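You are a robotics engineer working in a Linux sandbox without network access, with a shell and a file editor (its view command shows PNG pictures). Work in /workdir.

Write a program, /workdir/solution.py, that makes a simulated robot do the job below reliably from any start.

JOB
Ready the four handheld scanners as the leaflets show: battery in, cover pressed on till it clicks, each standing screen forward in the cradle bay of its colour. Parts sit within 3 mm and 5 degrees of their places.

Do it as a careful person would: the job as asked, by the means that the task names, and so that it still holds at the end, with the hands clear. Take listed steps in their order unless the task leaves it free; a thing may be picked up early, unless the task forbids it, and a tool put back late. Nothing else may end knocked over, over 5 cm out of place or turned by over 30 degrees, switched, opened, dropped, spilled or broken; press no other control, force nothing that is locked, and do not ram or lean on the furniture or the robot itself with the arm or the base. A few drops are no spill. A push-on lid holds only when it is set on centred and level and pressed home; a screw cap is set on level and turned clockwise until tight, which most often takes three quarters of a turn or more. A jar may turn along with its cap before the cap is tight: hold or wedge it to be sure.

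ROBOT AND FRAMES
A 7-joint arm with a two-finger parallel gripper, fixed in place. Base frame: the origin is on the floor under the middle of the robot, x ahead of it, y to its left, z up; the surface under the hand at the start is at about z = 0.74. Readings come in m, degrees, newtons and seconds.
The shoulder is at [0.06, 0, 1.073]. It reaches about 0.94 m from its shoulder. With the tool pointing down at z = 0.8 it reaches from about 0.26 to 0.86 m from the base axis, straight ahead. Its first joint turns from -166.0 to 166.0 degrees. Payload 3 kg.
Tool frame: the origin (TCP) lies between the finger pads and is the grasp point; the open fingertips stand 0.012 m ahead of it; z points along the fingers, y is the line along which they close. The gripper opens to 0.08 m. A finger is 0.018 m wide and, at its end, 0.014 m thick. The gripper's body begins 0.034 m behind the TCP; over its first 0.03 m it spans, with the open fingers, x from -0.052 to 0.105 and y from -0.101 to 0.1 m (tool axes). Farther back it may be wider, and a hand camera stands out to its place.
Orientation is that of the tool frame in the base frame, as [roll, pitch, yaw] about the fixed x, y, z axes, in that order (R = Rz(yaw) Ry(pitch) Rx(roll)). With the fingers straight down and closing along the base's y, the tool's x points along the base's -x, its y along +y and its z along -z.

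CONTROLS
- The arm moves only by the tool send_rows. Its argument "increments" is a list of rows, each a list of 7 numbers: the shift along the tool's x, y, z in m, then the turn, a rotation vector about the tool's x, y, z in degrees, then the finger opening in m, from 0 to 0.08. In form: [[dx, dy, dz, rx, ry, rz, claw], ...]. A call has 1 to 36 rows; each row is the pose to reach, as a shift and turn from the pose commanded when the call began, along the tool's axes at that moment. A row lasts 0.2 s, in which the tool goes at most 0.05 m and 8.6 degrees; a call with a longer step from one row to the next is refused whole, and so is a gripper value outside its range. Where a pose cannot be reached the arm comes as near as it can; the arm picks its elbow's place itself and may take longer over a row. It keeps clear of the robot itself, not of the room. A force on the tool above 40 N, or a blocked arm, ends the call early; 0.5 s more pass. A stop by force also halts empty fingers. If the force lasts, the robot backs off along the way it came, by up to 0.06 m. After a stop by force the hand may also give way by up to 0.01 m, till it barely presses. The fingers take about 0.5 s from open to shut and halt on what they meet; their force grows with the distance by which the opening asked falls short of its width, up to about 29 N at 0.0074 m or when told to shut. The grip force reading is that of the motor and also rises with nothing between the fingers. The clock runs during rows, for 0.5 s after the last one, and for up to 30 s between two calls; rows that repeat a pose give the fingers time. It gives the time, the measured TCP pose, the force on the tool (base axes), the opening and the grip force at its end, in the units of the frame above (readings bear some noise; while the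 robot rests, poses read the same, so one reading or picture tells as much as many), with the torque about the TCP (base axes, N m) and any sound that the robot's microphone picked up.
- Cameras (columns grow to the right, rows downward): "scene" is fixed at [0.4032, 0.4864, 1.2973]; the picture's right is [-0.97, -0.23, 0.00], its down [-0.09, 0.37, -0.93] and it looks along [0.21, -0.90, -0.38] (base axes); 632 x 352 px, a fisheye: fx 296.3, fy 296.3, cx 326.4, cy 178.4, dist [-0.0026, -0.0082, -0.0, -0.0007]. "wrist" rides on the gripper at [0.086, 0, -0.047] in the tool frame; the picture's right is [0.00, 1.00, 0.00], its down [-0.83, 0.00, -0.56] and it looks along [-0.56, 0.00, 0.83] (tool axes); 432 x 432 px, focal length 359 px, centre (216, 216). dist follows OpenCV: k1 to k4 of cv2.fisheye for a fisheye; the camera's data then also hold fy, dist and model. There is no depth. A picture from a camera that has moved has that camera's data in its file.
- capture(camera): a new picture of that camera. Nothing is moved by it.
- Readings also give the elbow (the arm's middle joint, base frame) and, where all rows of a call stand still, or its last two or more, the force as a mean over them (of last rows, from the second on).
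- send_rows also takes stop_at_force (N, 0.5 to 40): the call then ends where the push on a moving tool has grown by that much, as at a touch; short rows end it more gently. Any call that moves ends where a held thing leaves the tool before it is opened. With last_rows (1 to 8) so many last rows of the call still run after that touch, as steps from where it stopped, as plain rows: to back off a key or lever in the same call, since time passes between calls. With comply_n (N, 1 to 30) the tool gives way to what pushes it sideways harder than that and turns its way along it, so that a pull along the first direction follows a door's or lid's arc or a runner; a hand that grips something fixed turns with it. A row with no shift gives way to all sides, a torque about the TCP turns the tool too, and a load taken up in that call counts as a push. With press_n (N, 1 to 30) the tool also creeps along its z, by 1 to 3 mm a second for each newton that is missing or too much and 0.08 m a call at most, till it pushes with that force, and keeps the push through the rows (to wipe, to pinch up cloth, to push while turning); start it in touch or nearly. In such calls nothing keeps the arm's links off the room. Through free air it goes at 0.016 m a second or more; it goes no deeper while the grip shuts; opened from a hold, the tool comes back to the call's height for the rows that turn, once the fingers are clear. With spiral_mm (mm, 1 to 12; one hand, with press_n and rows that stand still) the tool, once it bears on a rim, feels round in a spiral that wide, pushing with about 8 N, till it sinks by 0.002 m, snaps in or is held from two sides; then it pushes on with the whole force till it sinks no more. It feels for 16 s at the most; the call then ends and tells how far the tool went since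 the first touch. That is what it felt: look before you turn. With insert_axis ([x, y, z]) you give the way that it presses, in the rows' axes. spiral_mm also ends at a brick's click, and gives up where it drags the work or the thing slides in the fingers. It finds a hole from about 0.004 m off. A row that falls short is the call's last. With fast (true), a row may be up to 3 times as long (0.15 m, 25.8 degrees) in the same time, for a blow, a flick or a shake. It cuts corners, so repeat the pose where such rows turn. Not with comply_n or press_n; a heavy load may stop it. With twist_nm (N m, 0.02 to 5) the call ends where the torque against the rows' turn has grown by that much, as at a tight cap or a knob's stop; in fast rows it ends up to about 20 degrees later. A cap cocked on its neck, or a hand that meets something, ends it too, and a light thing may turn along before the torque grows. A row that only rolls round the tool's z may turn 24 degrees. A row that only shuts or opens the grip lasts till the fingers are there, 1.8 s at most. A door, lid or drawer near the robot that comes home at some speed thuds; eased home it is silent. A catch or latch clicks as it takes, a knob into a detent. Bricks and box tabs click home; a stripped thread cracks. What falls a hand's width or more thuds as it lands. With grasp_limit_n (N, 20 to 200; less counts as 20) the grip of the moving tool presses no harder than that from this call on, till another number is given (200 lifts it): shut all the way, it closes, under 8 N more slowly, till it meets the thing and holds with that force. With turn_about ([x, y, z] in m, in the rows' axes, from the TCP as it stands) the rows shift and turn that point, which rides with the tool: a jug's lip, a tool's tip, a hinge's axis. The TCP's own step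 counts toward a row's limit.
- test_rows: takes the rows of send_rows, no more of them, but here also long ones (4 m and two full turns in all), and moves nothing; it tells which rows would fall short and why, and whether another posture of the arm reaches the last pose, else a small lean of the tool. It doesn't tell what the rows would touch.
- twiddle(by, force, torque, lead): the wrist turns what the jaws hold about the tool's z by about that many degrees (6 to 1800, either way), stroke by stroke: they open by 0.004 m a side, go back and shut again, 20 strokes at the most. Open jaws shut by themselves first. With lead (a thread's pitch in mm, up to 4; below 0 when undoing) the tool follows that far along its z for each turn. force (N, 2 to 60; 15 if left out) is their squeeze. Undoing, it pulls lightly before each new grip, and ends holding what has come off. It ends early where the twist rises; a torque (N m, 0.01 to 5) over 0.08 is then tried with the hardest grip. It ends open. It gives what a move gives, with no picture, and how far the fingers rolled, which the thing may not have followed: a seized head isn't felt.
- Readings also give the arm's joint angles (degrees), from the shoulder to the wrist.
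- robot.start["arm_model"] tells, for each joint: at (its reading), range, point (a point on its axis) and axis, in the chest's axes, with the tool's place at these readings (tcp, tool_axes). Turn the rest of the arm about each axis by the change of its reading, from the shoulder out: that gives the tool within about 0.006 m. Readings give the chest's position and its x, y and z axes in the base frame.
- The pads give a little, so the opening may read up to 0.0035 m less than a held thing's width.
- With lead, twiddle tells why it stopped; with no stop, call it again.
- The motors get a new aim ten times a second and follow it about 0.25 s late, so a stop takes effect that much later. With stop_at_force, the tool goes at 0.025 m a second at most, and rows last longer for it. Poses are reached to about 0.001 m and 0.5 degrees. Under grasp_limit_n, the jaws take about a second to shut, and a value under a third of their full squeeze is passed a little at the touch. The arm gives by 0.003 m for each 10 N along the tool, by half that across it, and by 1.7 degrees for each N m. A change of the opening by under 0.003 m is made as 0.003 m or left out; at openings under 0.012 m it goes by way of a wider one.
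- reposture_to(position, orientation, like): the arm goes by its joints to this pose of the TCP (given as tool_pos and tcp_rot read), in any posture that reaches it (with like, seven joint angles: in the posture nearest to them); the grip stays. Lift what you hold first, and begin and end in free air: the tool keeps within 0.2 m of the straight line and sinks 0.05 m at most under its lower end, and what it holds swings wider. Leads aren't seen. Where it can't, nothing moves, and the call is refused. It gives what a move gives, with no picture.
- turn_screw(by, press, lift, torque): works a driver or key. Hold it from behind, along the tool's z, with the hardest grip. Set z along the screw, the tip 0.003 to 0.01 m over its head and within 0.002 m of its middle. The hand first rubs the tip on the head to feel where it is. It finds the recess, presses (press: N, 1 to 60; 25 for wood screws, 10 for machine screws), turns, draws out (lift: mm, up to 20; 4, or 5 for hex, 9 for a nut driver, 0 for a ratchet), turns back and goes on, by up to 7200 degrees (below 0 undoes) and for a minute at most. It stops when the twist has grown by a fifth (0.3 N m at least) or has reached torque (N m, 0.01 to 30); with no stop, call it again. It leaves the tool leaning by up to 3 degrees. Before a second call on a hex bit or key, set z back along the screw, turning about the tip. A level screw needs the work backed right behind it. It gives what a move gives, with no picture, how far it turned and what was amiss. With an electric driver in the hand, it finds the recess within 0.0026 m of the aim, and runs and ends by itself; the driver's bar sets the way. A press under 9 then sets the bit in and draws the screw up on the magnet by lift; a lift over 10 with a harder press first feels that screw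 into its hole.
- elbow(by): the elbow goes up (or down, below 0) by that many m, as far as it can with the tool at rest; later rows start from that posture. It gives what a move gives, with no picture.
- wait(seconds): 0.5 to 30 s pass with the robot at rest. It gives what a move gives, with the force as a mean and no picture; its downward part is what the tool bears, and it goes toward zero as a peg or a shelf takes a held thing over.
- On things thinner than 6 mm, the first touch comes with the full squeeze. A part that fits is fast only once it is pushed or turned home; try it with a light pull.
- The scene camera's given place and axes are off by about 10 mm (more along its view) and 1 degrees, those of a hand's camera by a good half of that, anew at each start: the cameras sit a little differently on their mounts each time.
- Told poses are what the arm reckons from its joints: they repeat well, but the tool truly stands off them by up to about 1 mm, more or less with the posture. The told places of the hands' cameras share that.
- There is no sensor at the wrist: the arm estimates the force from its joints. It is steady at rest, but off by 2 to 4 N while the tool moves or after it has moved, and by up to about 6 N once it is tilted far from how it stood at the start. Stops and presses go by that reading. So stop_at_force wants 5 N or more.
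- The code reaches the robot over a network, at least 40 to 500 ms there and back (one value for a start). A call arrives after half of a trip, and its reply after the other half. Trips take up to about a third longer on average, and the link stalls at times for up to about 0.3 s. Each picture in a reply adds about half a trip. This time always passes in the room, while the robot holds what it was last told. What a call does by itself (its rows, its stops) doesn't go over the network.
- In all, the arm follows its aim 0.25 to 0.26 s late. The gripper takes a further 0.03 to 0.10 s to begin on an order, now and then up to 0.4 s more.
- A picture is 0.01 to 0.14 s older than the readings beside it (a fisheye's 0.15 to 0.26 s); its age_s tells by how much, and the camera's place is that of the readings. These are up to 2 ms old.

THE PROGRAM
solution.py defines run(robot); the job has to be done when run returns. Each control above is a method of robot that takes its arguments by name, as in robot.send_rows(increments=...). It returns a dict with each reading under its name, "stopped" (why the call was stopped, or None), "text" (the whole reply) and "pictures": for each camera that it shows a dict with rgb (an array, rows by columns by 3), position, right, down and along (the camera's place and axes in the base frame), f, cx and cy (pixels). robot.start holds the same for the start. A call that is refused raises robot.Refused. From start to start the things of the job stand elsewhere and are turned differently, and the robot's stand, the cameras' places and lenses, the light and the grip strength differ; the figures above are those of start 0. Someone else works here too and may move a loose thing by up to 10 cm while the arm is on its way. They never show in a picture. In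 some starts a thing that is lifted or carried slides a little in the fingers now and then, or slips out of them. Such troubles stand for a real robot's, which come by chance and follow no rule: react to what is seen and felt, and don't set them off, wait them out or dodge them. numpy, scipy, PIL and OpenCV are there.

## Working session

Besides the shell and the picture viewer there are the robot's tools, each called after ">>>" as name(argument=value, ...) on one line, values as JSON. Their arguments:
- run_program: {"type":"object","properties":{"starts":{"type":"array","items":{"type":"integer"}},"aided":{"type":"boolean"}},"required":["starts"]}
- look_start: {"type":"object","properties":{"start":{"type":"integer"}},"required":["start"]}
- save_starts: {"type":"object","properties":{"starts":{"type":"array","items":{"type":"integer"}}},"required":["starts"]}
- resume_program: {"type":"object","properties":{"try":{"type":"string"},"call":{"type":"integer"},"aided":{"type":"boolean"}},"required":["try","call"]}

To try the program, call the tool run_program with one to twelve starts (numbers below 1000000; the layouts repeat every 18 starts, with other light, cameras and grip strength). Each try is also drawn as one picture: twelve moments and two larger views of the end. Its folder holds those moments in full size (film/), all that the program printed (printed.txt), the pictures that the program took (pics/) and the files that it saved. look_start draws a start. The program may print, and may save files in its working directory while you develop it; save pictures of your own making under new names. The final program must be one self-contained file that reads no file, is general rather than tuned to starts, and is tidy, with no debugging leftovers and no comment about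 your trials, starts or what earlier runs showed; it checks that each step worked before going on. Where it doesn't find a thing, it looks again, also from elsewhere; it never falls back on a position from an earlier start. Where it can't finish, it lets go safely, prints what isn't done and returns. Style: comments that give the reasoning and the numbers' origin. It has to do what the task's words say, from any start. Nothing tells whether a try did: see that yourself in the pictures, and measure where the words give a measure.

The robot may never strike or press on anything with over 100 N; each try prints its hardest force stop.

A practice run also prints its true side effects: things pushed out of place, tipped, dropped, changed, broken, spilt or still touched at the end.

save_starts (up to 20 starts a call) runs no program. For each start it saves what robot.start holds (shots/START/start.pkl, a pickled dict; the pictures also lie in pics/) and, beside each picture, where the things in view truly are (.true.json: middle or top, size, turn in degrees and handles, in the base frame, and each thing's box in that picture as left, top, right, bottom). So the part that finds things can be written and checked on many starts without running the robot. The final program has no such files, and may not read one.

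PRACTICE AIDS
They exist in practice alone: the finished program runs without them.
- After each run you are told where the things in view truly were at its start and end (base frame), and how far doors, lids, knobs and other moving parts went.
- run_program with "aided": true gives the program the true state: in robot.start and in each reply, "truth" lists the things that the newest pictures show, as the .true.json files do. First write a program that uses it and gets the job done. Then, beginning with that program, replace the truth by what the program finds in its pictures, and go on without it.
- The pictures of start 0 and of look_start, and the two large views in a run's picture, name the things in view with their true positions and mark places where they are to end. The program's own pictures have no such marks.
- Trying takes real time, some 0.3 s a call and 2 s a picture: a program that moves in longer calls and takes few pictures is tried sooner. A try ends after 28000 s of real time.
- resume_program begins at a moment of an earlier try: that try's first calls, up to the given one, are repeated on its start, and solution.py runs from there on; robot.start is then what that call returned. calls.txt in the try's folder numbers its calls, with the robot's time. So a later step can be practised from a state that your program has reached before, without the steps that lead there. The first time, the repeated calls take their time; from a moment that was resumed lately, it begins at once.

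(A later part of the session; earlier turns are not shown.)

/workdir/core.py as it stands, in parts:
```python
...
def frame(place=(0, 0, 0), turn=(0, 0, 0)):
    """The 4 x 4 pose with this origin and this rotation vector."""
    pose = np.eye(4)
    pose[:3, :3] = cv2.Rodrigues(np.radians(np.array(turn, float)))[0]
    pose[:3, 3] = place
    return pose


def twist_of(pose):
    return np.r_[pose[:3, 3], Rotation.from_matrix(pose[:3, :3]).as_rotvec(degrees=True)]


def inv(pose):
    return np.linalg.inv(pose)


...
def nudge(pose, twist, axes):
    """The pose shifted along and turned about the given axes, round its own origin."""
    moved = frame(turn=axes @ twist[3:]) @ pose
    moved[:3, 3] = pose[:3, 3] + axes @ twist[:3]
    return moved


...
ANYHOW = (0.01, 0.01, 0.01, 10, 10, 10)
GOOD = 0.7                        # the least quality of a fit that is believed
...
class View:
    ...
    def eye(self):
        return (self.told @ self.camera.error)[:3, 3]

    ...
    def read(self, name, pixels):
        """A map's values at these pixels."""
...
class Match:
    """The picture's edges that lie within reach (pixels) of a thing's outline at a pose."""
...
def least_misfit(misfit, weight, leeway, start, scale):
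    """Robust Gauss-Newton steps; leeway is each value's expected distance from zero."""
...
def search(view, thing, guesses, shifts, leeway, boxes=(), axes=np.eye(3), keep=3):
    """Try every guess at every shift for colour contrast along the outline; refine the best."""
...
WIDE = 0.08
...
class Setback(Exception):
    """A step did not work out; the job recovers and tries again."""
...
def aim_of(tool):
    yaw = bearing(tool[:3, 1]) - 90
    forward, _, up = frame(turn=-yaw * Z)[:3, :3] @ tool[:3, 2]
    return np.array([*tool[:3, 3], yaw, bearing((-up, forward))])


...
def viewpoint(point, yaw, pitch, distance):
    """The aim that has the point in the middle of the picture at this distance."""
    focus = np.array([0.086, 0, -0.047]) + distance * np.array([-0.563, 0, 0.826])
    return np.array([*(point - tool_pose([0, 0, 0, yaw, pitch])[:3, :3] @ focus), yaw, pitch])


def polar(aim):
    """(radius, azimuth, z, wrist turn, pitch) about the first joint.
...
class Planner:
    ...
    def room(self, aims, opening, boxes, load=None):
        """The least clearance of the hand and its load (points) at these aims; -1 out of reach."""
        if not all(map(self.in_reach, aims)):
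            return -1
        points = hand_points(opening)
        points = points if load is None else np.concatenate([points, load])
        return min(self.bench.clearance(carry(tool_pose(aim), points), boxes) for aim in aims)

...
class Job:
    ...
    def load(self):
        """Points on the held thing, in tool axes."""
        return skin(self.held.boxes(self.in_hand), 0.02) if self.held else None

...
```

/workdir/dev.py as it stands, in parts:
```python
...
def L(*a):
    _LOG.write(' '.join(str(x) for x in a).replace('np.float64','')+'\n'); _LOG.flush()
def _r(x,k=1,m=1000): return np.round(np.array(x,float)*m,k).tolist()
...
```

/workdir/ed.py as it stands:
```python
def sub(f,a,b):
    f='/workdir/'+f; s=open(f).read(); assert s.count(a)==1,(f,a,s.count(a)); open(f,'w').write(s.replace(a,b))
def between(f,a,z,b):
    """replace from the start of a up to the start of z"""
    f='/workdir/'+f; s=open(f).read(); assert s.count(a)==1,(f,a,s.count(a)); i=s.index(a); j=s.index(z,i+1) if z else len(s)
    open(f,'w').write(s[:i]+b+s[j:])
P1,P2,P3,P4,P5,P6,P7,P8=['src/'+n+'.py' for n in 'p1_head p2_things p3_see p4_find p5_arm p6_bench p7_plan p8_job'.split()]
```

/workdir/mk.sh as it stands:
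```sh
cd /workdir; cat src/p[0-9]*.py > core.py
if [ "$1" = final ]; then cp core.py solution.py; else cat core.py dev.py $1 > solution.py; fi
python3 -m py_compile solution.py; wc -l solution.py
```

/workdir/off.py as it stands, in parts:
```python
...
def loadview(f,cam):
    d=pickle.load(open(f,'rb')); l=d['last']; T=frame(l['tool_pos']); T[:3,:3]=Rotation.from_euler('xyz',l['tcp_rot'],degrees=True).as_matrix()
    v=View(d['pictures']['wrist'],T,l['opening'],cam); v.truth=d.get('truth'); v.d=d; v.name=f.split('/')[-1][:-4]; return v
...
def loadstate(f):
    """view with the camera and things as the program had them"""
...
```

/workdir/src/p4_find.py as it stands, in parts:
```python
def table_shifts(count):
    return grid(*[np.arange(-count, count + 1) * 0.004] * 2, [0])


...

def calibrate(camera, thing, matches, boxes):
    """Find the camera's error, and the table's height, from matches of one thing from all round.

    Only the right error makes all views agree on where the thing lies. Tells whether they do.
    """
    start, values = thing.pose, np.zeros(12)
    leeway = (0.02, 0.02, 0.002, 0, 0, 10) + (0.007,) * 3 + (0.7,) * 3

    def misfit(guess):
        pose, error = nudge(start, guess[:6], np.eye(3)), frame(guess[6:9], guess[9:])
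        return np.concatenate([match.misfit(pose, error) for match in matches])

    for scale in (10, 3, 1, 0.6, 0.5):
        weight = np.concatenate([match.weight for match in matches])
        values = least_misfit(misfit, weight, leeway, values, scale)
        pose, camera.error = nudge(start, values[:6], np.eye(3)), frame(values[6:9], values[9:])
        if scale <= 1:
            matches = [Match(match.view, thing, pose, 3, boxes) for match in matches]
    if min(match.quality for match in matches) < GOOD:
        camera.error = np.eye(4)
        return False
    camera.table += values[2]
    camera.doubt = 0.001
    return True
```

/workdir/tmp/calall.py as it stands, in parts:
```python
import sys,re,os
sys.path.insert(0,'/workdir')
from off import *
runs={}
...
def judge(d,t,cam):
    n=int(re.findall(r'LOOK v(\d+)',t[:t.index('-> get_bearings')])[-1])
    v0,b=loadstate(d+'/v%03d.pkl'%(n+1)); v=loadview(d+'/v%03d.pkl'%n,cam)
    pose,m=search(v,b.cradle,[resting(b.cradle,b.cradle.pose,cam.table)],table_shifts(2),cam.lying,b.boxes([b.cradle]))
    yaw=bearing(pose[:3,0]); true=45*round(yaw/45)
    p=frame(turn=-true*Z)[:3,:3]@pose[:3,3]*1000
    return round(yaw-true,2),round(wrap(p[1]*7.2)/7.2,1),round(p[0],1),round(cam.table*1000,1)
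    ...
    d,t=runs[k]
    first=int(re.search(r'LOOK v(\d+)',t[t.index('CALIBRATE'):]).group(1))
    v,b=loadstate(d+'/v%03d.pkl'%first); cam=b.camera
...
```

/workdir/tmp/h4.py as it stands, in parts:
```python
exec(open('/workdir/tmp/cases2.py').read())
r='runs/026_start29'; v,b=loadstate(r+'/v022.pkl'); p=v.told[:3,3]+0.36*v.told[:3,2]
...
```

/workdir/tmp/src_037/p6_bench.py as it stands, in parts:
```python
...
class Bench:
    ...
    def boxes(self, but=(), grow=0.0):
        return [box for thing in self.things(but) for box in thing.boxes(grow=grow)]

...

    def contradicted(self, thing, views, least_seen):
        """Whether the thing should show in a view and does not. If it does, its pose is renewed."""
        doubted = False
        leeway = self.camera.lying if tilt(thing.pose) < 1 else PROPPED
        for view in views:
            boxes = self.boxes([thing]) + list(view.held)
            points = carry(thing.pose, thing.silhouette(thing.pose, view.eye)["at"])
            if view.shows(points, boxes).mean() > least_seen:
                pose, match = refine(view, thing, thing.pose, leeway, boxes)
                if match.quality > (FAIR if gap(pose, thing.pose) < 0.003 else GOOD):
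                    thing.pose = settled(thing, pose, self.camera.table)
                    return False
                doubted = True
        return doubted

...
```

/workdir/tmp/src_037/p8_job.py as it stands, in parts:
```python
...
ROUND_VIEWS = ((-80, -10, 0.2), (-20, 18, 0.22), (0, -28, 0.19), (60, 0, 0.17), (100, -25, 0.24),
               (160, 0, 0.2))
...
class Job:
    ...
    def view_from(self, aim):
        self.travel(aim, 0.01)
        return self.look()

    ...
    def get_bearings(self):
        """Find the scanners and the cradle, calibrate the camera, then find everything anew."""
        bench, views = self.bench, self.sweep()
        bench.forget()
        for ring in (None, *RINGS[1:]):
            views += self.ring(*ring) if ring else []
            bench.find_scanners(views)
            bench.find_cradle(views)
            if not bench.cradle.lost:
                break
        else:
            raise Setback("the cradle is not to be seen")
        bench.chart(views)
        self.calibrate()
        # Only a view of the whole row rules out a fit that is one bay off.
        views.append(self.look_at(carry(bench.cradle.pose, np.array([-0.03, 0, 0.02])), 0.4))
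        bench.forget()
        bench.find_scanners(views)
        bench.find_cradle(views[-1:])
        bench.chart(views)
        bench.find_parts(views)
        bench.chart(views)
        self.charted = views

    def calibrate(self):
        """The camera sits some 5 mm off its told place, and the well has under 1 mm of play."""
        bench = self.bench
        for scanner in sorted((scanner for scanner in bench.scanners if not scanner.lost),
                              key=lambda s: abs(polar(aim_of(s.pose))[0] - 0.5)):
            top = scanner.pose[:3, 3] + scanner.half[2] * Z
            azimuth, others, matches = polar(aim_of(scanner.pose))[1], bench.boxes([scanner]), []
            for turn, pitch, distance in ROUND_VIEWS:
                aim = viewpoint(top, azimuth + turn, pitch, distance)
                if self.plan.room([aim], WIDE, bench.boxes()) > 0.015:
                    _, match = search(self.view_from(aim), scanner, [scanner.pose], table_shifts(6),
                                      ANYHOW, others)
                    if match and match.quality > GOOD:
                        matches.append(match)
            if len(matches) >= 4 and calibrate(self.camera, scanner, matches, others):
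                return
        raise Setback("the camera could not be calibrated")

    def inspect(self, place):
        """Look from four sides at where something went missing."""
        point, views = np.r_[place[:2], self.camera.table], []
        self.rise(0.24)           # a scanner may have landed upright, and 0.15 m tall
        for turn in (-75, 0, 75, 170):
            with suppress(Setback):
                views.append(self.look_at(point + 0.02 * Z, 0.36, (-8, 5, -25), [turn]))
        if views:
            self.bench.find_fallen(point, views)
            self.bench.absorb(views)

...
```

```bash
cd /workdir && cat ed.py && cat > tmp/e.py <<'E'
import sys; sys.path.insert(0,'/workdir')
from ed import *
P4='src/p4_find.py'; P6='src/p6_bench.py'; P8='src/p8_job.py'
t=open(P4).read()
i=t.index('def calibrate(camera, thing, matches, boxes):')
print(repr(t[i:][-120:]))
t=t[:i]+'''def calibrate(camera, sightings, boxes_but):
    """Find the camera's error from many (thing, match) pairs of things that lie on the table.

    Only the right error makes all views agree on where each thing lies. Gives by how much the
    table is higher than was thought, and the matches as they are with that error.
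    """
    things = list(dict.fromkeys(thing for thing, _ in sightings))
    # The unknowns are that error, the table's height, and each thing's x, y and yaw.
    leeway = (0.007,) * 3 + (0.7,) * 3 + (0.002,) + (0.02, 0.02, 10) * len(things)
    values = np.zeros(len(leeway))

    def unpack(guess):
        return frame(guess[:3], guess[3:6]), {
            thing: nudge(thing.pose, np.array([x, y, guess[6], 0, 0, yaw]), np.eye(3))
            for thing, (x, y, yaw) in zip(things, guess[7:].reshape(-1, 3))}

    def misfit(guess):
        error, poses = unpack(guess)
        return np.concatenate([match.misfit(poses[thing], error) for thing, match in sightings])

    for scale in (10, 3, 1, 0.6, 0.5):
        weight = np.concatenate([match.weight for _, match in sightings])
        values = least_misfit(misfit, weight, leeway, values, scale)
        camera.error, poses = unpack(values)
        if scale <= 1:
            sightings = [(thing, Match(match.view, thing, poses[thing], 3, boxes_but([thing])))
                         for thing, match in sightings]
    return values[6], [match for _, match in sightings]


'''
open(P4,'w').write(t)
sub(P6,'''    def contradicted(self, thing, views, least_seen):''','''    def calibrate(self, wide, close):
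        """Calibrate the camera on the scanners in these views. Tells whether the views agree.

        Close views from all round fix the camera's place. Its roll takes views from far apart,
        for over a short way the arm's own 1 mm of error passes for a degree or more of it.
        """
        sightings = []
        for view, scanner in product(wide + close, self.scanners):
            if not scanner.lost:
                _, match = search(view, scanner, [scanner.pose], table_shifts(6), ANYHOW,
                                  self.boxes([scanner]))
                if match and match.quality > GOOD and match.seen > 0.65:
                    sightings.append((scanner, match))
        if sightings:
            rise, matches = calibrate(self.camera, sightings, self.boxes)
            agreeing = [match.view for match in matches if match.quality > GOOD]
            # A few may disagree, as those do that were taken before a scanner was moved.
            if len(agreeing) >= 0.8 * len(matches) and len(set(agreeing) & set(close)) >= 5:
                self.camera.table += rise
                self.camera.doubt = 0.001
                return True
        self.camera.error = np.eye(4)
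        return False

    def contradicted(self, thing, views, least_seen):''')
t=open(P8).read()
i=t.index('    def calibrate(self):'); j=t.index('    def inspect(self, place):')
t=t[:i]+'''    def calibrate(self, wide):
        """The camera sits some 5 mm off its told place, and the well has under 1 mm of play."""
        bench = self.bench
        for scanner in sorted((scanner for scanner in bench.scanners if not scanner.lost),
                              key=lambda s: abs(polar(aim_of(s.pose))[0] - 0.5)):
            top = scanner.pose[:3, 3] + scanner.half[2] * Z
            azimuth = polar(aim_of(scanner.pose))[1]
            aims = [viewpoint(top, azimuth + turn, pitch, distance)
                    for turn, pitch, distance in ROUND_VIEWS]
            close = [self.view_from(aim) for aim in aims
                     if self.plan.room([aim], WIDE, bench.boxes()) > 0.015]
            if bench.calibrate(wide, close):
                return
        raise Setback("the camera could not be calibrated")

'''+t[j:]
t=t.replace("        self.calibrate()\n","        self.calibrate(views)\n")
open(P8,'w').write(t)
E
python3 tmp/e.py && sh mk.sh && cat > tmp/calall2.py <<'E'
import sys,copy
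sys.path.insert(0,'/workdir/tmp')
from calall import *
rng=np.random.default_rng(int(sys.argv[1]))
for k in sorted(runs)[int(sys.argv[1])::2]:
    d,t=runs[k]
    first=int(re.search(r'LOOK v(\d+)',t[t.index('CALIBRATE'):]).group(1))
    out=[]; ref=None
    for since,size in ((6,0),(0,0.015),(3,0.01),(int(rng.integers(6)),0.004),(int(rng.integers(6)),0.06)):
        v,b=loadstate(d+'/v%03d.pkl'%first); cam=b.camera
        views=[loadview(d+'/v%03d.pkl'%n,cam) for n in range(1,first+6)]
        a=rng.uniform(0,7)
        for v in views[first-1+since:]:
            v.told=frame((size*np.cos(a),size*np.sin(a),0))@v.told; v.tool=frame((size*np.cos(a),size*np.sin(a),0))@v.tool
        t0=time.process_time(); ok=b.calibrate(views[:first-1],views[first-1:])
        if ref is None: ref=cam.error.copy(); out.append('%s t%.1f %s'%(ok,time.process_time()-t0,judge(d,t,cam) if ok else ''))
        else:
            e=twist_of(inv(ref)@cam.error); out.append('[%d %s]'%(since,'%.1fmm %.2f'%(np.linalg.norm(e[:3])*1e3,np.linalg.norm(e[3:])) if ok else 'no'))
    print(k,*[o.replace('np.float64','') for o in out],flush=True)
E
(OMP_NUM_THREADS=1 python3 tmp/calall2.py 0 > tmp/c0.txt & OMP_NUM_THREADS=1 python3 tmp/calall2.py 1 > tmp/c1.txt; wait); cat tmp/c0.txt tmp/c1.txt | sort -n | tr -d '()'
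```

```text
def sub(f,a,b):
    f='/workdir/'+f; s=open(f).read(); assert s.count(a)==1,(f,a,s.count(a)); open(f,'w').write(s.replace(a,b))
def between(f,a,z,b):
    """replace from the start of a up to the start of z"""
    f='/workdir/'+f; s=open(f).read(); assert s.count(a)==1,(f,a,s.count(a)); i=s.index(a); j=s.index(z,i+1) if z else len(s)
    open(f,'w').write(s[:i]+b+s[j:])
P1,P2,P3,P4,P5,P6,P7,P8=['src/'+n+'.py' for n in 'p1_head p2_things p3_see p4_find p5_arm p6_bench p7_plan p8_job'.split()]
' camera.error = np.eye(4)\n        return False\n    camera.table += values[2]\n    camera.doubt = 0.001\n    return True\n\n\n'
2135 solution.py
0 True t1.0 -0.02, -0.0, 780.6, 741.4 [0 no] [3 no] [5 0.1mm 0.01] [3 no]
1 True t1.0 0.02, -0.1, 779.2, 741.1 [0 no] [3 no] [2 no] [3 no]
2 True t0.8 -0.01, -0.4, 829.1, 741.8 [0 no] [3 no] [3 no] [3 no]
3 True t0.8 -0.04, -0.6, 780.8, 740.9 [0 3.5mm 1.03] [3 no] [1 3.2mm 0.94] [4 no]
4 True t0.8 -0.0, -1.4, 829.1, 740.2 [0 no] [3 no] [2 no] [5 0.1mm 0.00]
5 True t1.0 -0.0, -0.2, 829.5, 740.5 [0 no] [3 no] [4 no] [1 no]
6 True t0.8 0.0, -0.5, 779.2, 740.5 [0 1.8mm 0.46] [3 no] [0 4.0mm 1.06] [1 no]
7 True t1.0 0.09, 1.3, 829.3, 741.6 [0 no] [3 no] [5 0.1mm 0.01] [1 no]
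8 True t0.9 -0.08, -1.6, 779.9, 741.0 [0 no] [3 no] [1 no] [3 no]
9 True t0.8 -0.04, -0.5, 779.3, 740.7 [0 no] [3 no] [4 no] [5 0.1mm 0.02]
10 True t0.9 0.01, -0.2, 780.8, 741.4 [0 no] [3 no] [5 0.3mm 0.05] [4 no]
11 True t1.0 -0.02, 0.3, 780.6, 741.4 [0 no] [3 no] [2 no] [3 no]
12 True t1.0 0.01, 1.0, 779.3, 741.1 [0 no] [3 no] [2 no] [2 no]
13 True t0.9 0.06, 0.2, 779.4, 741.0 [0 no] [3 no] [2 no] [0 no]
14 True t0.8 -0.03, -0.6, 779.3, 741.3 [0 no] [3 no] [4 no] [3 no]
15 True t1.1 -0.01, 0.1, 780.6, 741.5 [0 no] [3 no] [1 no] [3 no]
16 True t0.9 -0.02, 1.3, 829.7, 741.4 [0 no] [3 no] [0 3.2mm 0.87] [0 no]
17 True t0.8 -0.06, -1.5, 779.2, 741.1 [0 no] [3 no] [0 0.4mm 0.12] [0 no]
19 True t1.0 -0.02, -0.4, 778.9, 740.8 [0 no] [3 no] [4 no] [2 no]
20 True t0.8 0.04, 1.6, 830.7, 741.1 [0 no] [3 no] [2 no] [1 no]
21 True t0.8 0.03, -1.1, 780.5, 741.0 [0 2.9mm 0.81] [3 no] [3 no] [2 no]
22 True t0.8 -0.04, 1.1, 830.6, 740.7 [0 no] [3 no] [3 no] [1 no]
23 True t0.9 0.02, 0.5, 830.4, 741.3 [0 no] [3 no] [5 0.3mm 0.03] [1 no]
27 True t0.9 0.08, 3.1, 779.9, 740.9 [0 no] [3 no] [2 no] [1 no]
29 True t1.0 -0.0, 1.2, 779.4, 741.0 [0 no] [3 no] [2 no] [2 no]
30 True t1.0 -0.1, -0.5, 779.4, 741.0 [0 no] [3 no] [2 no] [5 0.3mm 0.01]
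31 True t0.9 -0.04, -1.4, 778.9, 740.4 [0 no] [3 no] [3 no] [5 0.0mm 0.01]
32 True t0.8 -0.19, -1.7, 779.5, 741.4 [0 no] [3 no] [5 0.4mm 0.06] [4 no]
33 True t1.1 0.01, -0.4, 780.0, 741.6 [0 no] [3 no] [0 no] [2 no]
36 True t1.0 -0.04, -0.0, 780.9, 740.9 [0 no] [3 no] [5 0.1mm 0.01] [4 no]
37 True t0.9 -0.05, 0.3, 779.0, 740.9 [0 no] [3 no] [5 0.1mm 0.01] [5 0.1mm 0.01]
38 True t0.8 0.1, 0.1, 829.8, 741.4 [0 no] [3 no] [0 3.5mm 0.91] [4 no]
39 True t0.8 0.06, 0.1, 780.1, 740.5 [0 5.0mm 1.45] [3 no] [2 no] [0 no]
40 True t0.7 0.01, -0.3, 828.9, 740.7 [0 no] [3 no] [3 no] [0 no]
41 True t0.9 -0.02, 0.6, 829.4, 741.1 [0 no] [3 no] [5 0.2mm 0.02] [4 no]
42 True t0.9 -0.03, -0.6, 780.2, 739.4 [0 no] [3 no] [5 no] [5 no]
43 True t1.0 0.11, 2.2, 829.2, 740.3 [0 no] [3 no] [4 no] [0 no]
44 True t0.9 0.03, 0.8, 779.7, 740.6 [0 no] [3 no] [4 no] [5 0.1mm 0.01]
45 True t0.9 -0.03, -1.6, 780.6, 741.5 [0 1.6mm 0.45] [3 no] [0 no] [4 no]
46 True t1.0 -0.02, -1.7, 780.0, 741.0 [0 no] [3 no] [1 no] [4 no]
47 True t1.0 -0.1, -1.5, 780.1, 741.1 [0 no] [3 no] [3 no] [2 no]
48 True t1.0 -0.03, 0.0, 780.3, 741.5 [0 no] [3 no] [1 no] [3 no]
49 True t1.0 -0.06, 0.4, 779.8, 740.5 [0 no] [3 no] [1 3.2mm 0.92] [5 0.1mm 0.01]
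50 True t0.7 -0.06, -2.0, 778.6, 740.8 [0 no] [3 no] [0 3.4mm 0.99] [0 no]
51 True t1.1 -0.0, -0.7, 779.7, 740.6 [0 no] [3 no] [4 no] [4 no]
52 True t0.8 -0.03, -1.2, 831.1, 740.8 [0 no] [3 no] [0 1.7mm 0.63] [5 0.0mm 0.00]
53 True t0.8 -0.02, -0.0, 780.0, 740.7 [0 0.7mm 0.09] [3 no] [4 no] [5 0.0mm 0.00]
54 True t1.1 0.06, -0.5, 778.7, 740.3 [0 no] [3 no] [5 0.1mm 0.01] [4 no]
55 True t1.0 0.03, -0.4, 779.9, 741.6 [0 no] [3 no] [4 no] [2 no]
56 True t0.8 0.03, 0.2, 831.1, 741.7 [0 no] [3 no] [5 0.8mm 0.09] [3 no]
57 True t0.8 -0.05, -1.5, 780.1, 740.7 [0 2.0mm 0.56] [3 no] [0 3.3mm 0.96] [0 no]
58 True t0.8 -0.11, -1.1, 830.9, 740.8 [0 8.0mm 2.81] [3 no] [0 1.9mm 0.51] [5 0.1mm 0.01]
59 True t1.0 0.05, -1.0, 829.0, 740.3 [0 no] [3 no] [3 no] [5 0.1mm 0.03]
66 True t0.9 0.08, -0.0, 778.5, 740.3 [0 no] [3 no] [4 no] [1 no]
71 True t0.8 0.06, 1.3, 779.6, 741.3 [0 0.2mm 0.09] [3 no] [1 no] [2 no]
85 True t0.9 -0.09, -1.4, 780.7, 742.6 [0 no] [3 no] [0 no] [3 no]
94 True t0.8 -0.12, -0.6, 830.3, 740.5 [0 no] [3 no] [3 no] [5 0.1mm 0.01]
```

```bash
cd /workdir && cat > tmp/e.py <<'E'
import sys; sys.path.insert(0,'/workdir')
from ed import *
between(P4,'def calibrate(camera, sightings, boxes_but):',None,'''def calibrate(camera, groups, boxes_but):
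    """Find the camera's error from groups of (thing on the table, its matches in several views).

    Only the right error makes the views of each group agree on where the thing lies. Gives by how
    much the table is higher than was thought, and all the matches as they are with that error.
    """
    # The unknowns are that error, the table's height, and an x, y and yaw for each group.
    leeway = (0.007,) * 3 + (0.7,) * 3 + (0.002,) + (0.02, 0.02, 10) * len(groups)
    values = np.zeros(len(leeway))
    owners, matches = zip(*[(k, match) for k, (_, own) in enumerate(groups) for match in own])

    def poses(guess):
        return [nudge(thing.pose, np.array([x, y, guess[6], 0, 0, yaw]), np.eye(3))
                for (thing, _), (x, y, yaw) in zip(groups, guess[7:].reshape(-1, 3))]

    def misfit(guess):
        error, placed = frame(guess[:3], guess[3:6]), poses(guess)
        return np.concatenate([match.misfit(placed[k], error) for k, match in zip(owners, matches)])

    for scale in (10, 3, 1, 0.6, 0.5):
        weight = np.concatenate([match.weight for match in matches])
        values = least_misfit(misfit, weight, leeway, values, scale)
        camera.error, placed = frame(values[:3], values[3:6]), poses(values)
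        if scale <= 1:
            matches = [Match(match.view, groups[k][0], placed[k], 3, boxes_but([groups[k][0]]))
                       for k, match in zip(owners, matches)]
    return values[6], matches


''')
between(P6,'        sightings = []\n','            agreeing = ','''        groups = []
        # A scanner may be moved between the two sets of views, so each set has its own groups.
        for views, scanner in product((wide, close), self.scanners):
            if not scanner.lost:
                matches = [search(view, scanner, [scanner.pose], table_shifts(6), ANYHOW,
                                  self.boxes([scanner]))[1] for view in views]
                matches = [m for m in matches if m and m.quality > GOOD and m.seen > 0.65]
                groups += [(scanner, matches)] * bool(matches)
        if groups:
            rise, matches = calibrate(self.camera, groups, self.boxes)
''')
E
python3 tmp/e.py && sh mk.sh && (OMP_NUM_THREADS=1 python3 tmp/calall2.py 0 > tmp/d0.txt & OMP_NUM_THREADS=1 python3 tmp/calall2.py 1 > tmp/d1.txt; wait); cat tmp/d0.txt tmp/d1.txt | sort -n | tr -d '()'
```

```text
2135 solution.py
0 True t1.2 -0.0, 0.1, 780.5, 741.3 [0 0.0mm 0.00] [3 no] [5 0.2mm 0.04] [3 no]
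1 True t1.2 0.04, 0.2, 779.3, 741.0 [0 0.0mm 0.00] [3 no] [2 no] [3 no]
2 True t0.9 -0.03, -0.6, 829.2, 741.8 [0 0.0mm 0.00] [3 no] [3 no] [3 no]
3 True t0.8 -0.06, -1.0, 780.7, 740.9 [0 0.0mm 0.00] [3 no] [1 0.1mm 0.02] [4 no]
4 True t0.8 -0.03, -1.6, 829.1, 740.2 [0 0.0mm 0.00] [3 no] [2 no] [5 0.1mm 0.01]
5 True t1.1 0.04, 0.1, 829.4, 740.5 [0 0.0mm 0.00] [3 no] [4 no] [1 no]
6 True t0.9 0.09, 0.6, 779.1, 740.5 [0 0.0mm 0.00] [3 no] [0 0.0mm 0.00] [1 no]
7 True t1.1 0.05, 0.9, 829.3, 741.6 [0 0.0mm 0.00] [3 no] [5 0.3mm 0.04] [1 no]
8 True t1.1 -0.1, -1.6, 779.9, 741.0 [0 0.0mm 0.00] [3 no] [1 0.1mm 0.03] [3 no]
9 True t0.9 -0.04, -0.5, 779.6, 740.5 [0 0.0mm 0.00] [3 no] [4 no] [5 0.1mm 0.03]
10 True t1.1 0.03, -0.1, 781.3, 741.2 [0 0.2mm 0.04] [3 no] [5 0.4mm 0.07] [4 no]
11 True t1.1 0.07, 1.2, 780.4, 741.4 [0 0.3mm 0.06] [3 no] [2 no] [3 no]
12 True t1.0 0.03, 1.3, 779.3, 741.0 [0 0.0mm 0.00] [3 no] [2 no] [2 no]
13 True t1.1 0.03, -0.2, 779.3, 741.1 [0 0.0mm 0.00] [3 no] [2 no] [0 no]
14 True t0.6 -0.03, -0.7, 779.3, 741.3 [0 0.0mm 0.00] [3 no] [4 no] [3 no]
15 True t1.2 -0.03, -0.1, 780.6, 741.6 [0 0.0mm 0.00] [3 no] [1 0.2mm 0.02] [3 no]
16 True t0.9 0.01, 1.5, 829.7, 741.4 [0 0.0mm 0.00] [3 no] [0 0.0mm 0.00] [0 no]
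17 True t0.9 -0.05, -1.5, 779.3, 741.1 [0 0.0mm 0.00] [3 no] [0 0.0mm 0.00] [0 no]
19 True t1.0 -0.04, -0.7, 778.9, 740.8 [0 0.0mm 0.00] [3 no] [4 no] [2 no]
20 True t0.9 0.04, 1.6, 830.9, 741.1 [0 0.0mm 0.00] [3 no] [2 no] [1 no]
21 True t0.9 0.04, -1.1, 780.3, 741.1 [0 0.0mm 0.00] [3 no] [3 no] [2 no]
22 True t0.8 0.02, 1.5, 830.8, 740.6 [0 0.0mm 0.00] [3 no] [3 no] [1 no]
23 True t1.1 0.0, 0.5, 830.6, 741.2 [0 0.1mm 0.02] [3 no] [5 0.7mm 0.14] [1 no]
27 True t1.0 -0.0, 2.1, 780.0, 740.8 [0 0.0mm 0.00] [3 no] [2 no] [1 no]
29 True t1.1 0.02, 1.7, 779.7, 740.9 [0 0.0mm 0.00] [3 no] [2 no] [2 no]
30 True t1.1 -0.04, 0.6, 779.5, 740.9 [0 0.0mm 0.01] [3 no] [2 no] [5 0.2mm 0.04]
31 True t0.9 -0.04, -1.3, 779.0, 740.4 [0 0.0mm 0.00] [3 no] [3 no] [5 0.2mm 0.04]
32 True t0.7 -0.26, -2.8, 779.8, 741.4 [0 0.0mm 0.00] [3 no] [5 0.3mm 0.05] [4 no]
33 True t1.1 -0.04, -1.0, 780.3, 741.7 [0 0.1mm 0.03] [3 no] [0 0.0mm 0.00] [2 no]
36 True t1.0 -0.07, -0.4, 781.1, 740.9 [0 0.0mm 0.00] [3 no] [5 0.0mm 0.01] [4 no]
37 True t1.1 -0.05, 0.2, 779.1, 740.9 [0 0.1mm 0.03] [3 no] [5 0.1mm 0.03] [5 0.1mm 0.03]
38 True t0.9 0.12, 0.9, 829.6, 741.4 [0 0.0mm 0.00] [3 no] [0 0.0mm 0.00] [4 no]
39 True t0.9 0.04, -0.2, 779.9, 740.6 [0 0.0mm 0.01] [3 no] [2 no] [0 no]
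40 True t0.8 -0.07, -0.9, 828.7, 740.9 [0 0.2mm 0.02] [3 no] [3 no] [0 no]
41 True t1.0 -0.07, 0.2, 829.5, 741.1 [0 0.0mm 0.01] [3 no] [5 0.3mm 0.05] [4 no]
42 True t0.9 0.01, -0.1, 780.0, 739.6 [0 0.0mm 0.00] [3 no] [5 no] [5 no]
43 True t1.2 0.13, 2.3, 829.3, 740.2 [0 0.0mm 0.00] [3 no] [4 no] [0 no]
44 True t1.1 -0.05, 0.3, 779.9, 740.6 [0 0.0mm 0.01] [3 no] [4 no] [5 0.1mm 0.03]
45 True t0.9 -0.03, -1.5, 780.9, 741.4 [0 0.0mm 0.00] [3 no] [0 0.5mm 0.06] [4 no]
46 True t1.1 -0.0, -1.7, 780.1, 741.0 [0 0.0mm 0.00] [3 no] [1 0.3mm 0.04] [4 no]
47 True t1.1 -0.07, -1.5, 780.1, 741.1 [0 0.0mm 0.00] [3 no] [3 no] [2 no]
48 True t1.0 -0.05, -0.2, 780.3, 741.5 [0 0.0mm 0.00] [3 no] [1 0.1mm 0.02] [3 no]
49 True t1.1 -0.0, 0.7, 779.8, 740.5 [0 0.0mm 0.00] [3 no] [1 0.1mm 0.03] [5 0.1mm 0.02]
50 True t0.7 -0.09, -2.2, 778.9, 740.8 [0 no] [3 no] [0 0.1mm 0.03] [0 no]
51 True t1.1 0.05, -0.7, 780.0, 740.6 [0 0.2mm 0.04] [3 no] [4 no] [4 no]
52 True t0.9 0.02, -1.1, 831.5, 740.7 [0 0.1mm 0.02] [3 no] [0 0.0mm 0.00] [5 0.0mm 0.01]
53 True t0.9 -0.0, 0.1, 780.1, 740.7 [0 0.6mm 0.03] [3 no] [4 no] [5 0.1mm 0.01]
54 True t1.2 0.06, -0.5, 778.7, 740.3 [0 0.0mm 0.00] [3 no] [5 0.2mm 0.04] [4 no]
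55 True t1.1 0.05, -0.3, 779.9, 741.6 [0 0.0mm 0.00] [3 no] [4 no] [2 no]
56 True t0.9 0.01, -0.1, 831.1, 741.8 [0 0.0mm 0.00] [3 no] [5 0.7mm 0.04] [3 no]
57 True t0.9 -0.06, -1.6, 780.0, 740.8 [0 0.0mm 0.00] [3 no] [0 0.0mm 0.00] [0 no]
58 True t0.9 -0.1, -1.3, 831.1, 740.7 [0 0.0mm 0.00] [3 no] [0 0.0mm 0.00] [5 0.1mm 0.03]
59 True t1.1 0.08, -0.8, 829.1, 740.2 [0 0.3mm 0.06] [3 no] [3 no] [5 0.4mm 0.09]
66 True t1.0 0.16, 1.0, 778.1, 740.3 [0 0.1mm 0.01] [3 no] [4 no] [1 no]
71 True t0.8 0.04, 1.1, 779.4, 741.3 [0 0.0mm 0.00] [3 no] [1 0.2mm 0.01] [2 no]
85 True t1.0 -0.17, -2.4, 780.7, 742.3 [0 0.0mm 0.00] [3 no] [0 0.0mm 0.00] [3 no]
94 True t0.9 0.01, 0.0, 830.6, 740.4 [0 0.0mm 0.00] [3 no] [3 no] [5 0.2mm 0.04]
```

```bash
cd /workdir && cat > tmp/e.py <<'E'
import sys; sys.path.insert(0,'/workdir')
from ed import *
between(P6,'    def calibrate(self, wide, close):','    def contradicted(','''    def sightings(self, scanner, views):
        """The good matches of a scanner in those of the views that show most of it."""
        matches = [search(view, scanner, [scanner.pose], table_shifts(6), ANYHOW,
                          self.boxes([scanner]))[1] for view in views]
        return [match for match in matches if match and match.quality > GOOD and match.seen > 0.65]

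    def calibrate(self, wide, close):
        """Calibrate the camera on the scanners in these views. Tells whether the views agree.

        Close views from all round fix the camera's place. Its roll takes views from far apart,
        for over a short way the arm's own 1 mm of error passes for a degree or more of it.
        """
        # A scanner may be moved between the two sets of views, so each set has its own groups.
        groups = [(scanner, self.sightings(scanner, views))
                  for views, scanner in product((wide, close), self.scanners) if not scanner.lost]
        if any(matches for _, matches in groups):
            rise, matches = calibrate(self.camera, groups, self.boxes)
            agreeing = [match.view for match in matches if match.quality > GOOD]
            # That 1 mm is 2 px from close by, so one match in five is allowed to disagree.
            if len(agreeing) >= 0.8 * len(matches) and len(set(agreeing) & set(close)) >= 4:
                self.camera.table += rise
                self.camera.doubt = 0.001
                return True
        self.camera.error = np.eye(4)
        return False

''')
E
python3 tmp/e.py && sh mk.sh && awk 'length>100' core.py; (OMP_NUM_THREADS=1 python3 tmp/calall2.py 0 > tmp/d0.txt & OMP_NUM_THREADS=1 python3 tmp/calall2.py 1 > tmp/d1.txt; wait); cat tmp/d0.txt tmp/d1.txt | python3 -c "
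import sys,re
L=sys.stdin.read().splitlines()
print(len(L),'starts; accepted undisturbed',sum(' True ' in l for l in L),'worst yaw',max(abs(float(re.search(r't\d\.\d \(+(-?[\d.]+)',l).group(1))) for l in L))
A=sorted(((float(b),float(a),l.split()[0],s) for l in L for s,a,b in re.findall(r'\[(\d) ([\d.]+)mm ([\d.]+)\]',l)),reverse=True)
print(len(A),'accepted when disturbed; worst',A[:10])
"
```

```text
2136 solution.py
57 starts; accepted undisturbed 57 worst yaw 0.26
115 accepted when disturbed; worst [(0.62, 5.3, '40', '3'), (0.43, 3.6, '29', '2'), (0.42, 2.0, '11', '2'), (0.34, 4.3, '44', '4'), (0.3, 4.7, '9', '4'), (0.3, 0.8, '51', '4'), (0.25, 0.7, '5', '4'), (0.21, 0.8, '41', '4'), (0.15, 0.4, '45', '4'), (0.14, 0.7, '23', '5')]
```

```bash
cd /workdir && cat > tmp/e.py <<'E'
import sys; sys.path.insert(0,'/workdir')
from ed import *
sub(P6,'''            # That 1 mm is 2 px from close by, so one match in five is allowed to disagree.
            if len(agreeing) >= 0.8 * len(matches) and len(set(agreeing) & set(close)) >= 4:
''','''            # That 1 mm is 2 px from close by, so one close view in six may well disagree.
            if (len(agreeing) >= 0.8 * len(matches)
                    and len(set(agreeing) & set(close)) >= max(4, len(close) - 1)):
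''')
E
python3 tmp/e.py && sh mk.sh && awk 'length>100' core.py; (OMP_NUM_THREADS=1 python3 tmp/calall2.py 0 > tmp/d0.txt & OMP_NUM_THREADS=1 python3 tmp/calall2.py 1 > tmp/d1.txt; wait); cat tmp/d0.txt tmp/d1.txt | python3 -c "
import sys,re
L=sys.stdin.read().splitlines()
print(len(L),'starts; accepted undisturbed',sum(' True ' in l for l in L),'worst yaw',max(abs(float(re.search(r't\d\.\d \(+(-?[\d.]+)',l).group(1))) for l in L))
A=sorted(((float(b),float(a),l.split()[0],s) for l in L for s,a,b in re.findall(r'\[(\d) ([\d.]+)mm ([\d.]+)\]',l)),reverse=True)
print(len(A),'accepted when disturbed; worst',A[:5])
"; grep -n -i "stopped\|force on\|blocked" runs/039_start94/log.txt | cut -c1-200 | head; grep -v "^   c[0-9]" runs/039_start94/log.txt | grep -B12 "SETBACK" | cut -c1-170 | tail -32
```

```text
2137 solution.py
57 starts; accepted undisturbed 57 worst yaw 0.26
96 accepted when disturbed; worst [(0.14, 0.7, '23', '5'), (0.09, 0.4, '59', '5'), (0.07, 0.4, '10', '5'), (0.06, 0.5, '45', '0'), (0.06, 0.3, '59', '0')]
126:   c89 send 8 {'stop_at_force': 7} t 151.9 [201.3, 494.7, 762.9] F [0.0, -0.3, -0.5] o 0.0558 29.1 q [76, 29, -2, 132, 3, 18, -2] ["stopped in row 8: the force on the tool changed by as much as wa
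151:   c102 send 7 {'stop_at_force': 7} t 173.1 [210.1, 525.5, 777.5] F [0.4, -0.3, -0.5] o 0.0371 29.1 q [75, 30, -1, 126, 1, 23, 0] ["stopped in row 7: the force on the tool changed by as much as wa
295:   c165 send 7 {'stop_at_force': 7} t 273.4 [209.8, 525.4, 779.4] F [0.4, -1.2, -0.8] o 0.0456 28.8 q [74, 30, 0, 126, 0, 23, 1] ["stopped in row 7: the force on the tool changed by as much as was
333:   c182 send 7 {'stop_at_force': 7} t 301.5 [710.9, 321.8, 779.4] F [-0.6, -1.6, -1.0] o 0.0456 28.8 q [28, 54, -2, 80, 2, 46, -8] ["stopped in row 7: the force on the tool changed by as much as w
370:   c200 send 8 {'stop_at_force': 7} t 330.6 [431.0, 521.7, 781.1] F [0.9, -1.3, 0.3] o 0.0456 28.3 q [48, 41, 7, 105, -8, 34, -1] ["stopped in row 8: the force on the tool changed by as much as wa
```

```bash
cd /workdir && python3 - <<'E'
import glob,json
from PIL import Image, ImageDraw
r='runs/038_start94'
ps=[p for p in sorted(glob.glob(r+"/pics/*wrist.png")) if 200<=int(p.split('/')[-1][:3])<=237]
W=300; C=5; n=len(ps)
sheet=Image.new("RGB",(C*W,((n+C-1)//C)*W))
for i,p in enumerate(ps):
    im=Image.open(p).convert("RGB").resize((W,W))
    ImageDraw.Draw(im).text((4,4),p.split("/")[-1][:3]+str(json.load(open(p[:-3]+'json'))['position']),fill=(255,255,0))
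    sheet.paste(im,((i%C)*W,(i//C)*W))
sheet.save('tmp/a.png')
L=[l.split() for l in open(r+'/calls.txt')]
print(' '.join('%s:%s%.1f'%(b[0],b[3][0],float(b[1])-float(a[1])) for a,b in zip(L,L[1:]) if 140<int(b[0])<290))
E
grep -n "" runs/038_start94/calls.txt | grep -v "send_rows$\|capture$\|elbow$" | head
```

```text
141:s4.3 142:s1.5 143:s1.5 144:s3.0 145:c0.2 146:s1.4 147:s2.0 148:c0.2 149:s2.1 150:s0.9 151:s1.0 152:s1.5 153:c0.2 154:s4.9 155:c0.2 156:s1.3 157:s4.2 158:s1.6 159:s1.4 160:e1.5 161:s3.7 162:c0.1 163:s1.5 164:s2.1 165:c0.2 166:s2.1 167:s0.9 168:s1.0 169:s1.5 170:c0.2 171:s3.3 172:c0.2 173:s1.3 174:s4.3 175:s1.0 176:s1.5 177:s1.8 178:s2.3 179:s2.3 180:c0.1 181:s3.5 182:c0.2 183:s3.5 184:c0.2 185:s4.1 186:c0.2 187:s5.4 188:c0.2 189:s1.2 190:s4.1 191:s1.6 192:s1.5 193:s4.4 194:c0.2 195:s1.4 196:s2.4 197:c0.1 198:s2.2 199:s0.8 200:s1.1 201:s1.5 202:c0.2 203:s2.6 204:c0.1 205:s1.3 206:s4.2 207:s1.6 208:s1.1 209:s1.0 210:s1.1 211:s0.9 212:s1.0 213:s1.1 214:s4.4 215:c0.2 216:s2.2 217:s1.1 218:s3.7 219:c0.1 220:s3.4 221:s1.1 222:s1.5 223:c0.2 224:s5.6 225:s3.8 226:c0.2 227:s1.2 228:s4.3 229:s1.6 230:s1.2 231:s1.1 232:s1.0 233:s1.8 234:s4.5 235:c0.1 236:s2.4 237:s1.1 238:s5.5 239:s3.1 240:c0.1 241:s1.2 242:s3.2 243:s1.1 244:s1.5 245:c0.2 246:s3.7 247:c0.2 248:s1.2 249:s4.1 250:s1.5 251:s1.1 252:s1.1 253:s1.0 254:s2.0 255:s4.5 256:c0.1 257:s2.4 258:s1.1 259:s3.5 260:c0.2 261:s3.3 262:s1.1 263:s1.5 264:c0.2 265:s2.9 266:c0.2 267:s1.3 268:s4.4 269:s1.6 270:s1.0 271:s1.2 272:s1.1 273:s1.6 274:s4.5 275:c0.2 276:s2.4 277:s1.1 278:s4.7 279:c0.1 280:s2.0 281:c0.2 282:s3.3 283:s1.1 284:s1.5 285:c0.2 286:s1.1 287:s2.9 288:c0.1
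```

View /workdir/tmp/a.png

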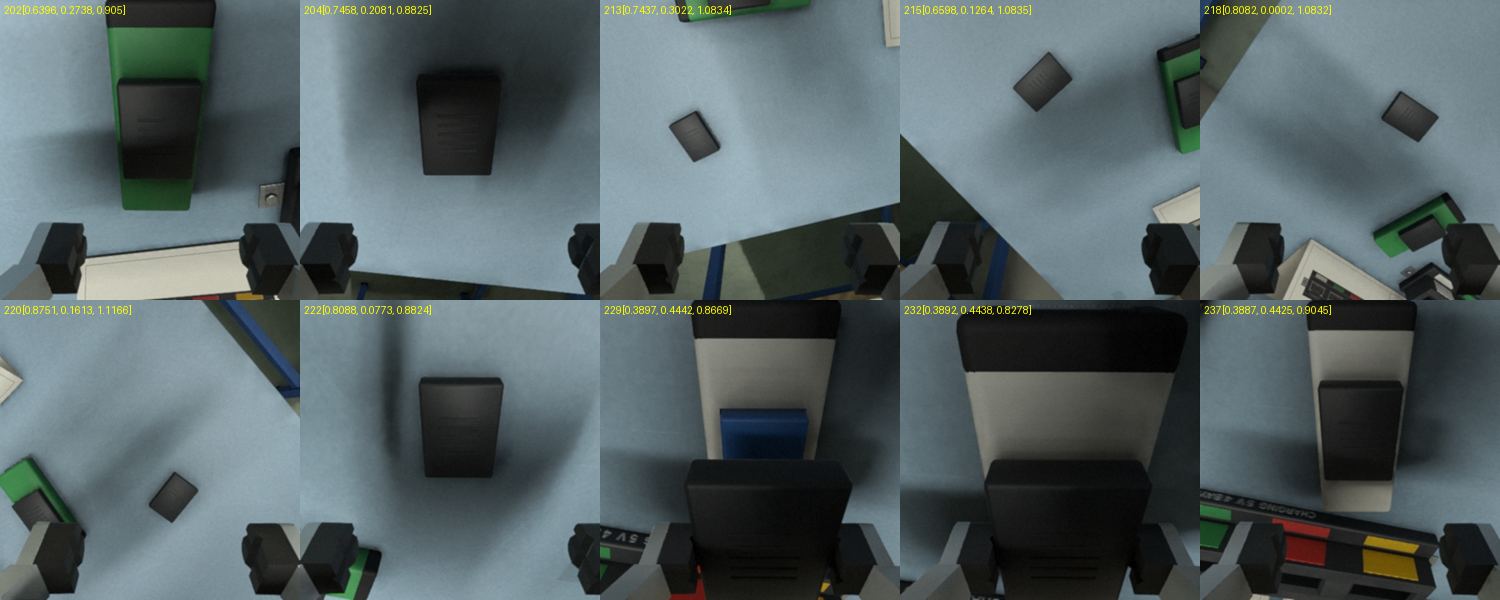

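```bash
cd /workdir && cat > solution.py <<'E'
def run(robot):
    print(robot.start["text"])
    print(robot.wait(seconds=1)["text"])
    robot.capture(camera="wrist")
    robot.capture(camera="scene")
E
sed -n 170,181p runs/038_start94/calls.txt
```

```text
170 292.6 s capture
171 295.9 s send_rows
172 296.1 s capture
173 297.4 s send_rows
174 301.7 s send_rows
175 302.7 s send_rows
176 304.2 s send_rows
177 306.0 s send_rows
178 308.3 s send_rows
179 310.6 s send_rows
180 310.7 s capture
181 314.2 s send_rows
```

>>> resume_program(try="038_start94", call=175, aided=true)

```text
start 94: the program ran to its end; ended at 305 s after 3 calls; force stops 0; side effects: none; picture: runs/040_start94/film.png
truly, at the start (base frame, m): yellow handheld scanner middle [0.543, 0.414, 0.752], turned 112.0 degrees; blue battery middle [0.346, 0.575, 0.748], turned -80.0 degrees; red handheld scanner middle [0.38, 0.738, 0.752], turned -25.0 degrees; blue battery middle [0.288, 0.423, 0.748], turned 160.0 degrees; green handheld scanner middle [0.713, 0.323, 0.752], turned 124.0 degrees; blue battery middle [0.252, 0.654, 0.748], turned 156.0 degrees; white handheld scanner middle [0.433, 0.524, 0.752], turned 151.0 degrees; blue battery middle [0.167, 0.725, 0.748], turned 19.0 degrees; black battery cover middle [0.421, 0.234, 0.746], turned 88.0 degrees; black battery cover middle [0.646, 0.21, 0.746], turned 45.0 degrees; black battery cover middle [0.372, 0.326, 0.746], turned 45.0 degrees; black battery cover middle [0.816, 0.16, 0.746], turned 56.0 degrees
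truly, at the end (base frame, m): yellow handheld scanner middle [0.543, 0.414, 0.752], turned 112.0 degrees; red handheld scanner middle [0.208, 0.522, 0.752], turned -16.0 degrees; green handheld scanner middle [0.715, 0.325, 0.752], turned 124.0 degrees; white handheld scanner middle [0.433, 0.524, 0.752], turned 151.0 degrees; blue battery middle [0.43, 0.52, 0.764], turned -30.0 degrees; black battery cover middle [0.539, 0.413, 0.77], turned 112.0 degrees; black battery cover middle [0.712, 0.323, 0.77], turned 124.0 degrees; black battery cover middle [0.21, 0.525, 0.77], turned -16.0 degrees; black battery cover middle [0.737, 0.128, 0.746], turned 55.0 degrees; leaflet middle [0.823, 0.567, 0.873], turned -45.0 degrees
time: 302.7
tool_pos: [0.8162, 0.1603, 0.7548]
tcp_rot: [180.0, 0.0, 145.5]
wrist_force: [0.1, -0.7, -1.4]
moment: [0.16, 0.1, 0.39]
opening: 0.0
finger_force: 22.7
joint angles: [16.5, 68.1, -7.8, 57.3, 8.9, 55.1, 43.0]
elbow: [0.3741, 0.081, 1.1151]
joints allow a turn about the tool's z of: [80.0, -270.0]
chest position: [0.0, -0.0, 1.0731]
chest axes: [[1.0, 0.0, 0.0], [0.0, 1.0, 0.0], [0.0, 0.0, 1.0]]
time: 304.4
tool_pos: [0.8162, 0.1603, 0.7548]
tcp_rot: [180.0, 0.0, 145.5]
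wrist_force: [0.3, -0.7, -1.4]
mean force: [0.19, -0.73, -1.35]
moment: [0.16, 0.12, 0.39]
opening: 0.0
finger_force: 23.0
joint angles: [16.5, 68.1, -7.8, 57.3, 8.9, 55.1, 43.0]
elbow: [0.3741, 0.081, 1.1151]
chest position: [0.0, -0.0, 1.0731]
chest axes: [[1.0, 0.0, 0.0], [0.0, 1.0, 0.0], [0.0, 0.0, 1.0]]
```

```bash
cd /workdir && cat > solution.py <<'E'
def run(robot):
    print(robot.start["stopped"], robot.start["tool_pos"], robot.start["wrist_force"], robot.start["opening"])
E
python3 - <<'E'
L=[l.split() for l in open('/workdir/runs/038_start94/calls.txt')]
print(' '.join('%s:%s%.1f'%(b[0],b[3][0],float(b[1])-float(a[1])) for a,b in zip(L,L[1:]) if 30<int(b[0])<141))
E
```

```text
31:e1.1 32:s5.5 33:s0.9 34:c0.1 35:s9.9 36:c0.1 37:s1.3 38:s4.3 39:s1.5 40:s1.5 41:s2.9 42:c0.1 43:s1.4 44:s2.1 45:c0.2 46:s1.2 47:s1.4 48:c0.2 49:s3.7 50:c0.1 51:s1.4 52:s4.2 53:s1.6 54:s1.5 55:s3.6 56:c0.1 57:s5.8 58:s2.2 59:s1.0 60:s1.5 61:c0.1 62:s3.5 63:c0.2 64:s1.2 65:s4.1 66:s1.1 67:s1.5 68:s3.3 69:c0.2 70:s1.4 71:s2.1 72:c0.1 73:s1.2 74:s1.4 75:c0.2 76:s2.2 77:c0.2 78:s1.2 79:s4.0 80:s1.1 81:s1.5 82:s4.8 83:c0.2 84:s1.3 85:s2.1 86:c0.2 87:s1.1 88:s1.5 89:c0.2 90:s5.6 91:c0.1 92:s1.2 93:s4.3 94:s1.5 95:s1.6 96:s2.8 97:s1.3 98:s2.2 99:s3.7 100:c0.2 101:s3.5 102:c0.2 103:s3.5 104:c0.2 105:s4.1 106:c0.2 107:e4.0 108:s2.4 109:c0.2 110:s1.2 111:s4.3 112:s1.5 113:s1.5 114:s1.8 115:c0.2 116:s1.4 117:s2.0 118:c0.2 119:s1.1 120:s1.5 121:c0.2 122:s3.3 123:c0.2 124:s1.2 125:s4.3 126:s1.2 127:s1.5 128:s2.7 129:c0.1 130:s1.4 131:s2.2 132:c0.2 133:s2.1 134:s0.9 135:s1.0 136:s1.5 137:c0.2 138:s3.3 139:c0.2 140:s1.2
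```

>>> resume_program(try="038_start94", call=233)

```text
start 94: the program ran to its end; ended at 406 s after 0 calls; force stops 0; side effects: hh red is still touched; picture: runs/041_start94/film.png
truly, at the start (base frame, m): yellow handheld scanner middle [0.543, 0.414, 0.752], turned 112.0 degrees; blue battery middle [0.346, 0.575, 0.748], turned -80.0 degrees; red handheld scanner middle [0.38, 0.738, 0.752], turned -25.0 degrees; blue battery middle [0.288, 0.423, 0.748], turned 160.0 degrees; green handheld scanner middle [0.713, 0.323, 0.752], turned 124.0 degrees; blue battery middle [0.252, 0.654, 0.748], turned 156.0 degrees; white handheld scanner middle [0.433, 0.524, 0.752], turned 151.0 degrees; blue battery middle [0.167, 0.725, 0.748], turned 19.0 degrees; black battery cover middle [0.421, 0.234, 0.746], turned 88.0 degrees; black battery cover middle [0.646, 0.21, 0.746], turned 45.0 degrees; black battery cover middle [0.372, 0.326, 0.746], turned 45.0 degrees; black battery cover middle [0.816, 0.16, 0.746], turned 56.0 degrees
truly, at the end (base frame, m): yellow handheld scanner middle [0.493, 0.681, 0.831], turned 135.0 degrees; red handheld scanner middle [0.209, 0.521, 0.752], turned -15.0 degrees; green handheld scanner middle [0.715, 0.325, 0.752], turned 124.0 degrees; white handheld scanner middle [0.437, 0.522, 0.752], turned 151.0 degrees; black battery cover middle [0.712, 0.323, 0.77], turned 124.0 degrees; black battery cover middle [0.21, 0.525, 0.77], turned -15.0 degrees; black battery cover middle [0.435, 0.518, 0.77], turned -29.0 degrees; leaflet middle [0.522, 0.893, 0.873], turned -40.0 degrees
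None [0.2222, 0.5706, 0.7545] [1.1, -0.6, -1.6] 0.0562
```

```bash
cd /workdir && sh mk.sh && grep -h -o "stopped in row [0-9]*: [a-z ]*" runs/0[23]*/log.txt | sed 's/row [0-9]*//' | sort | uniq -c
```

```text
2137 solution.py
   1547 stopped in : the force on the tool changed by as much as was asked
      2 stopped in : the force on the tool passed its limit at 
     57 stopped in : the held thing left the tool
```

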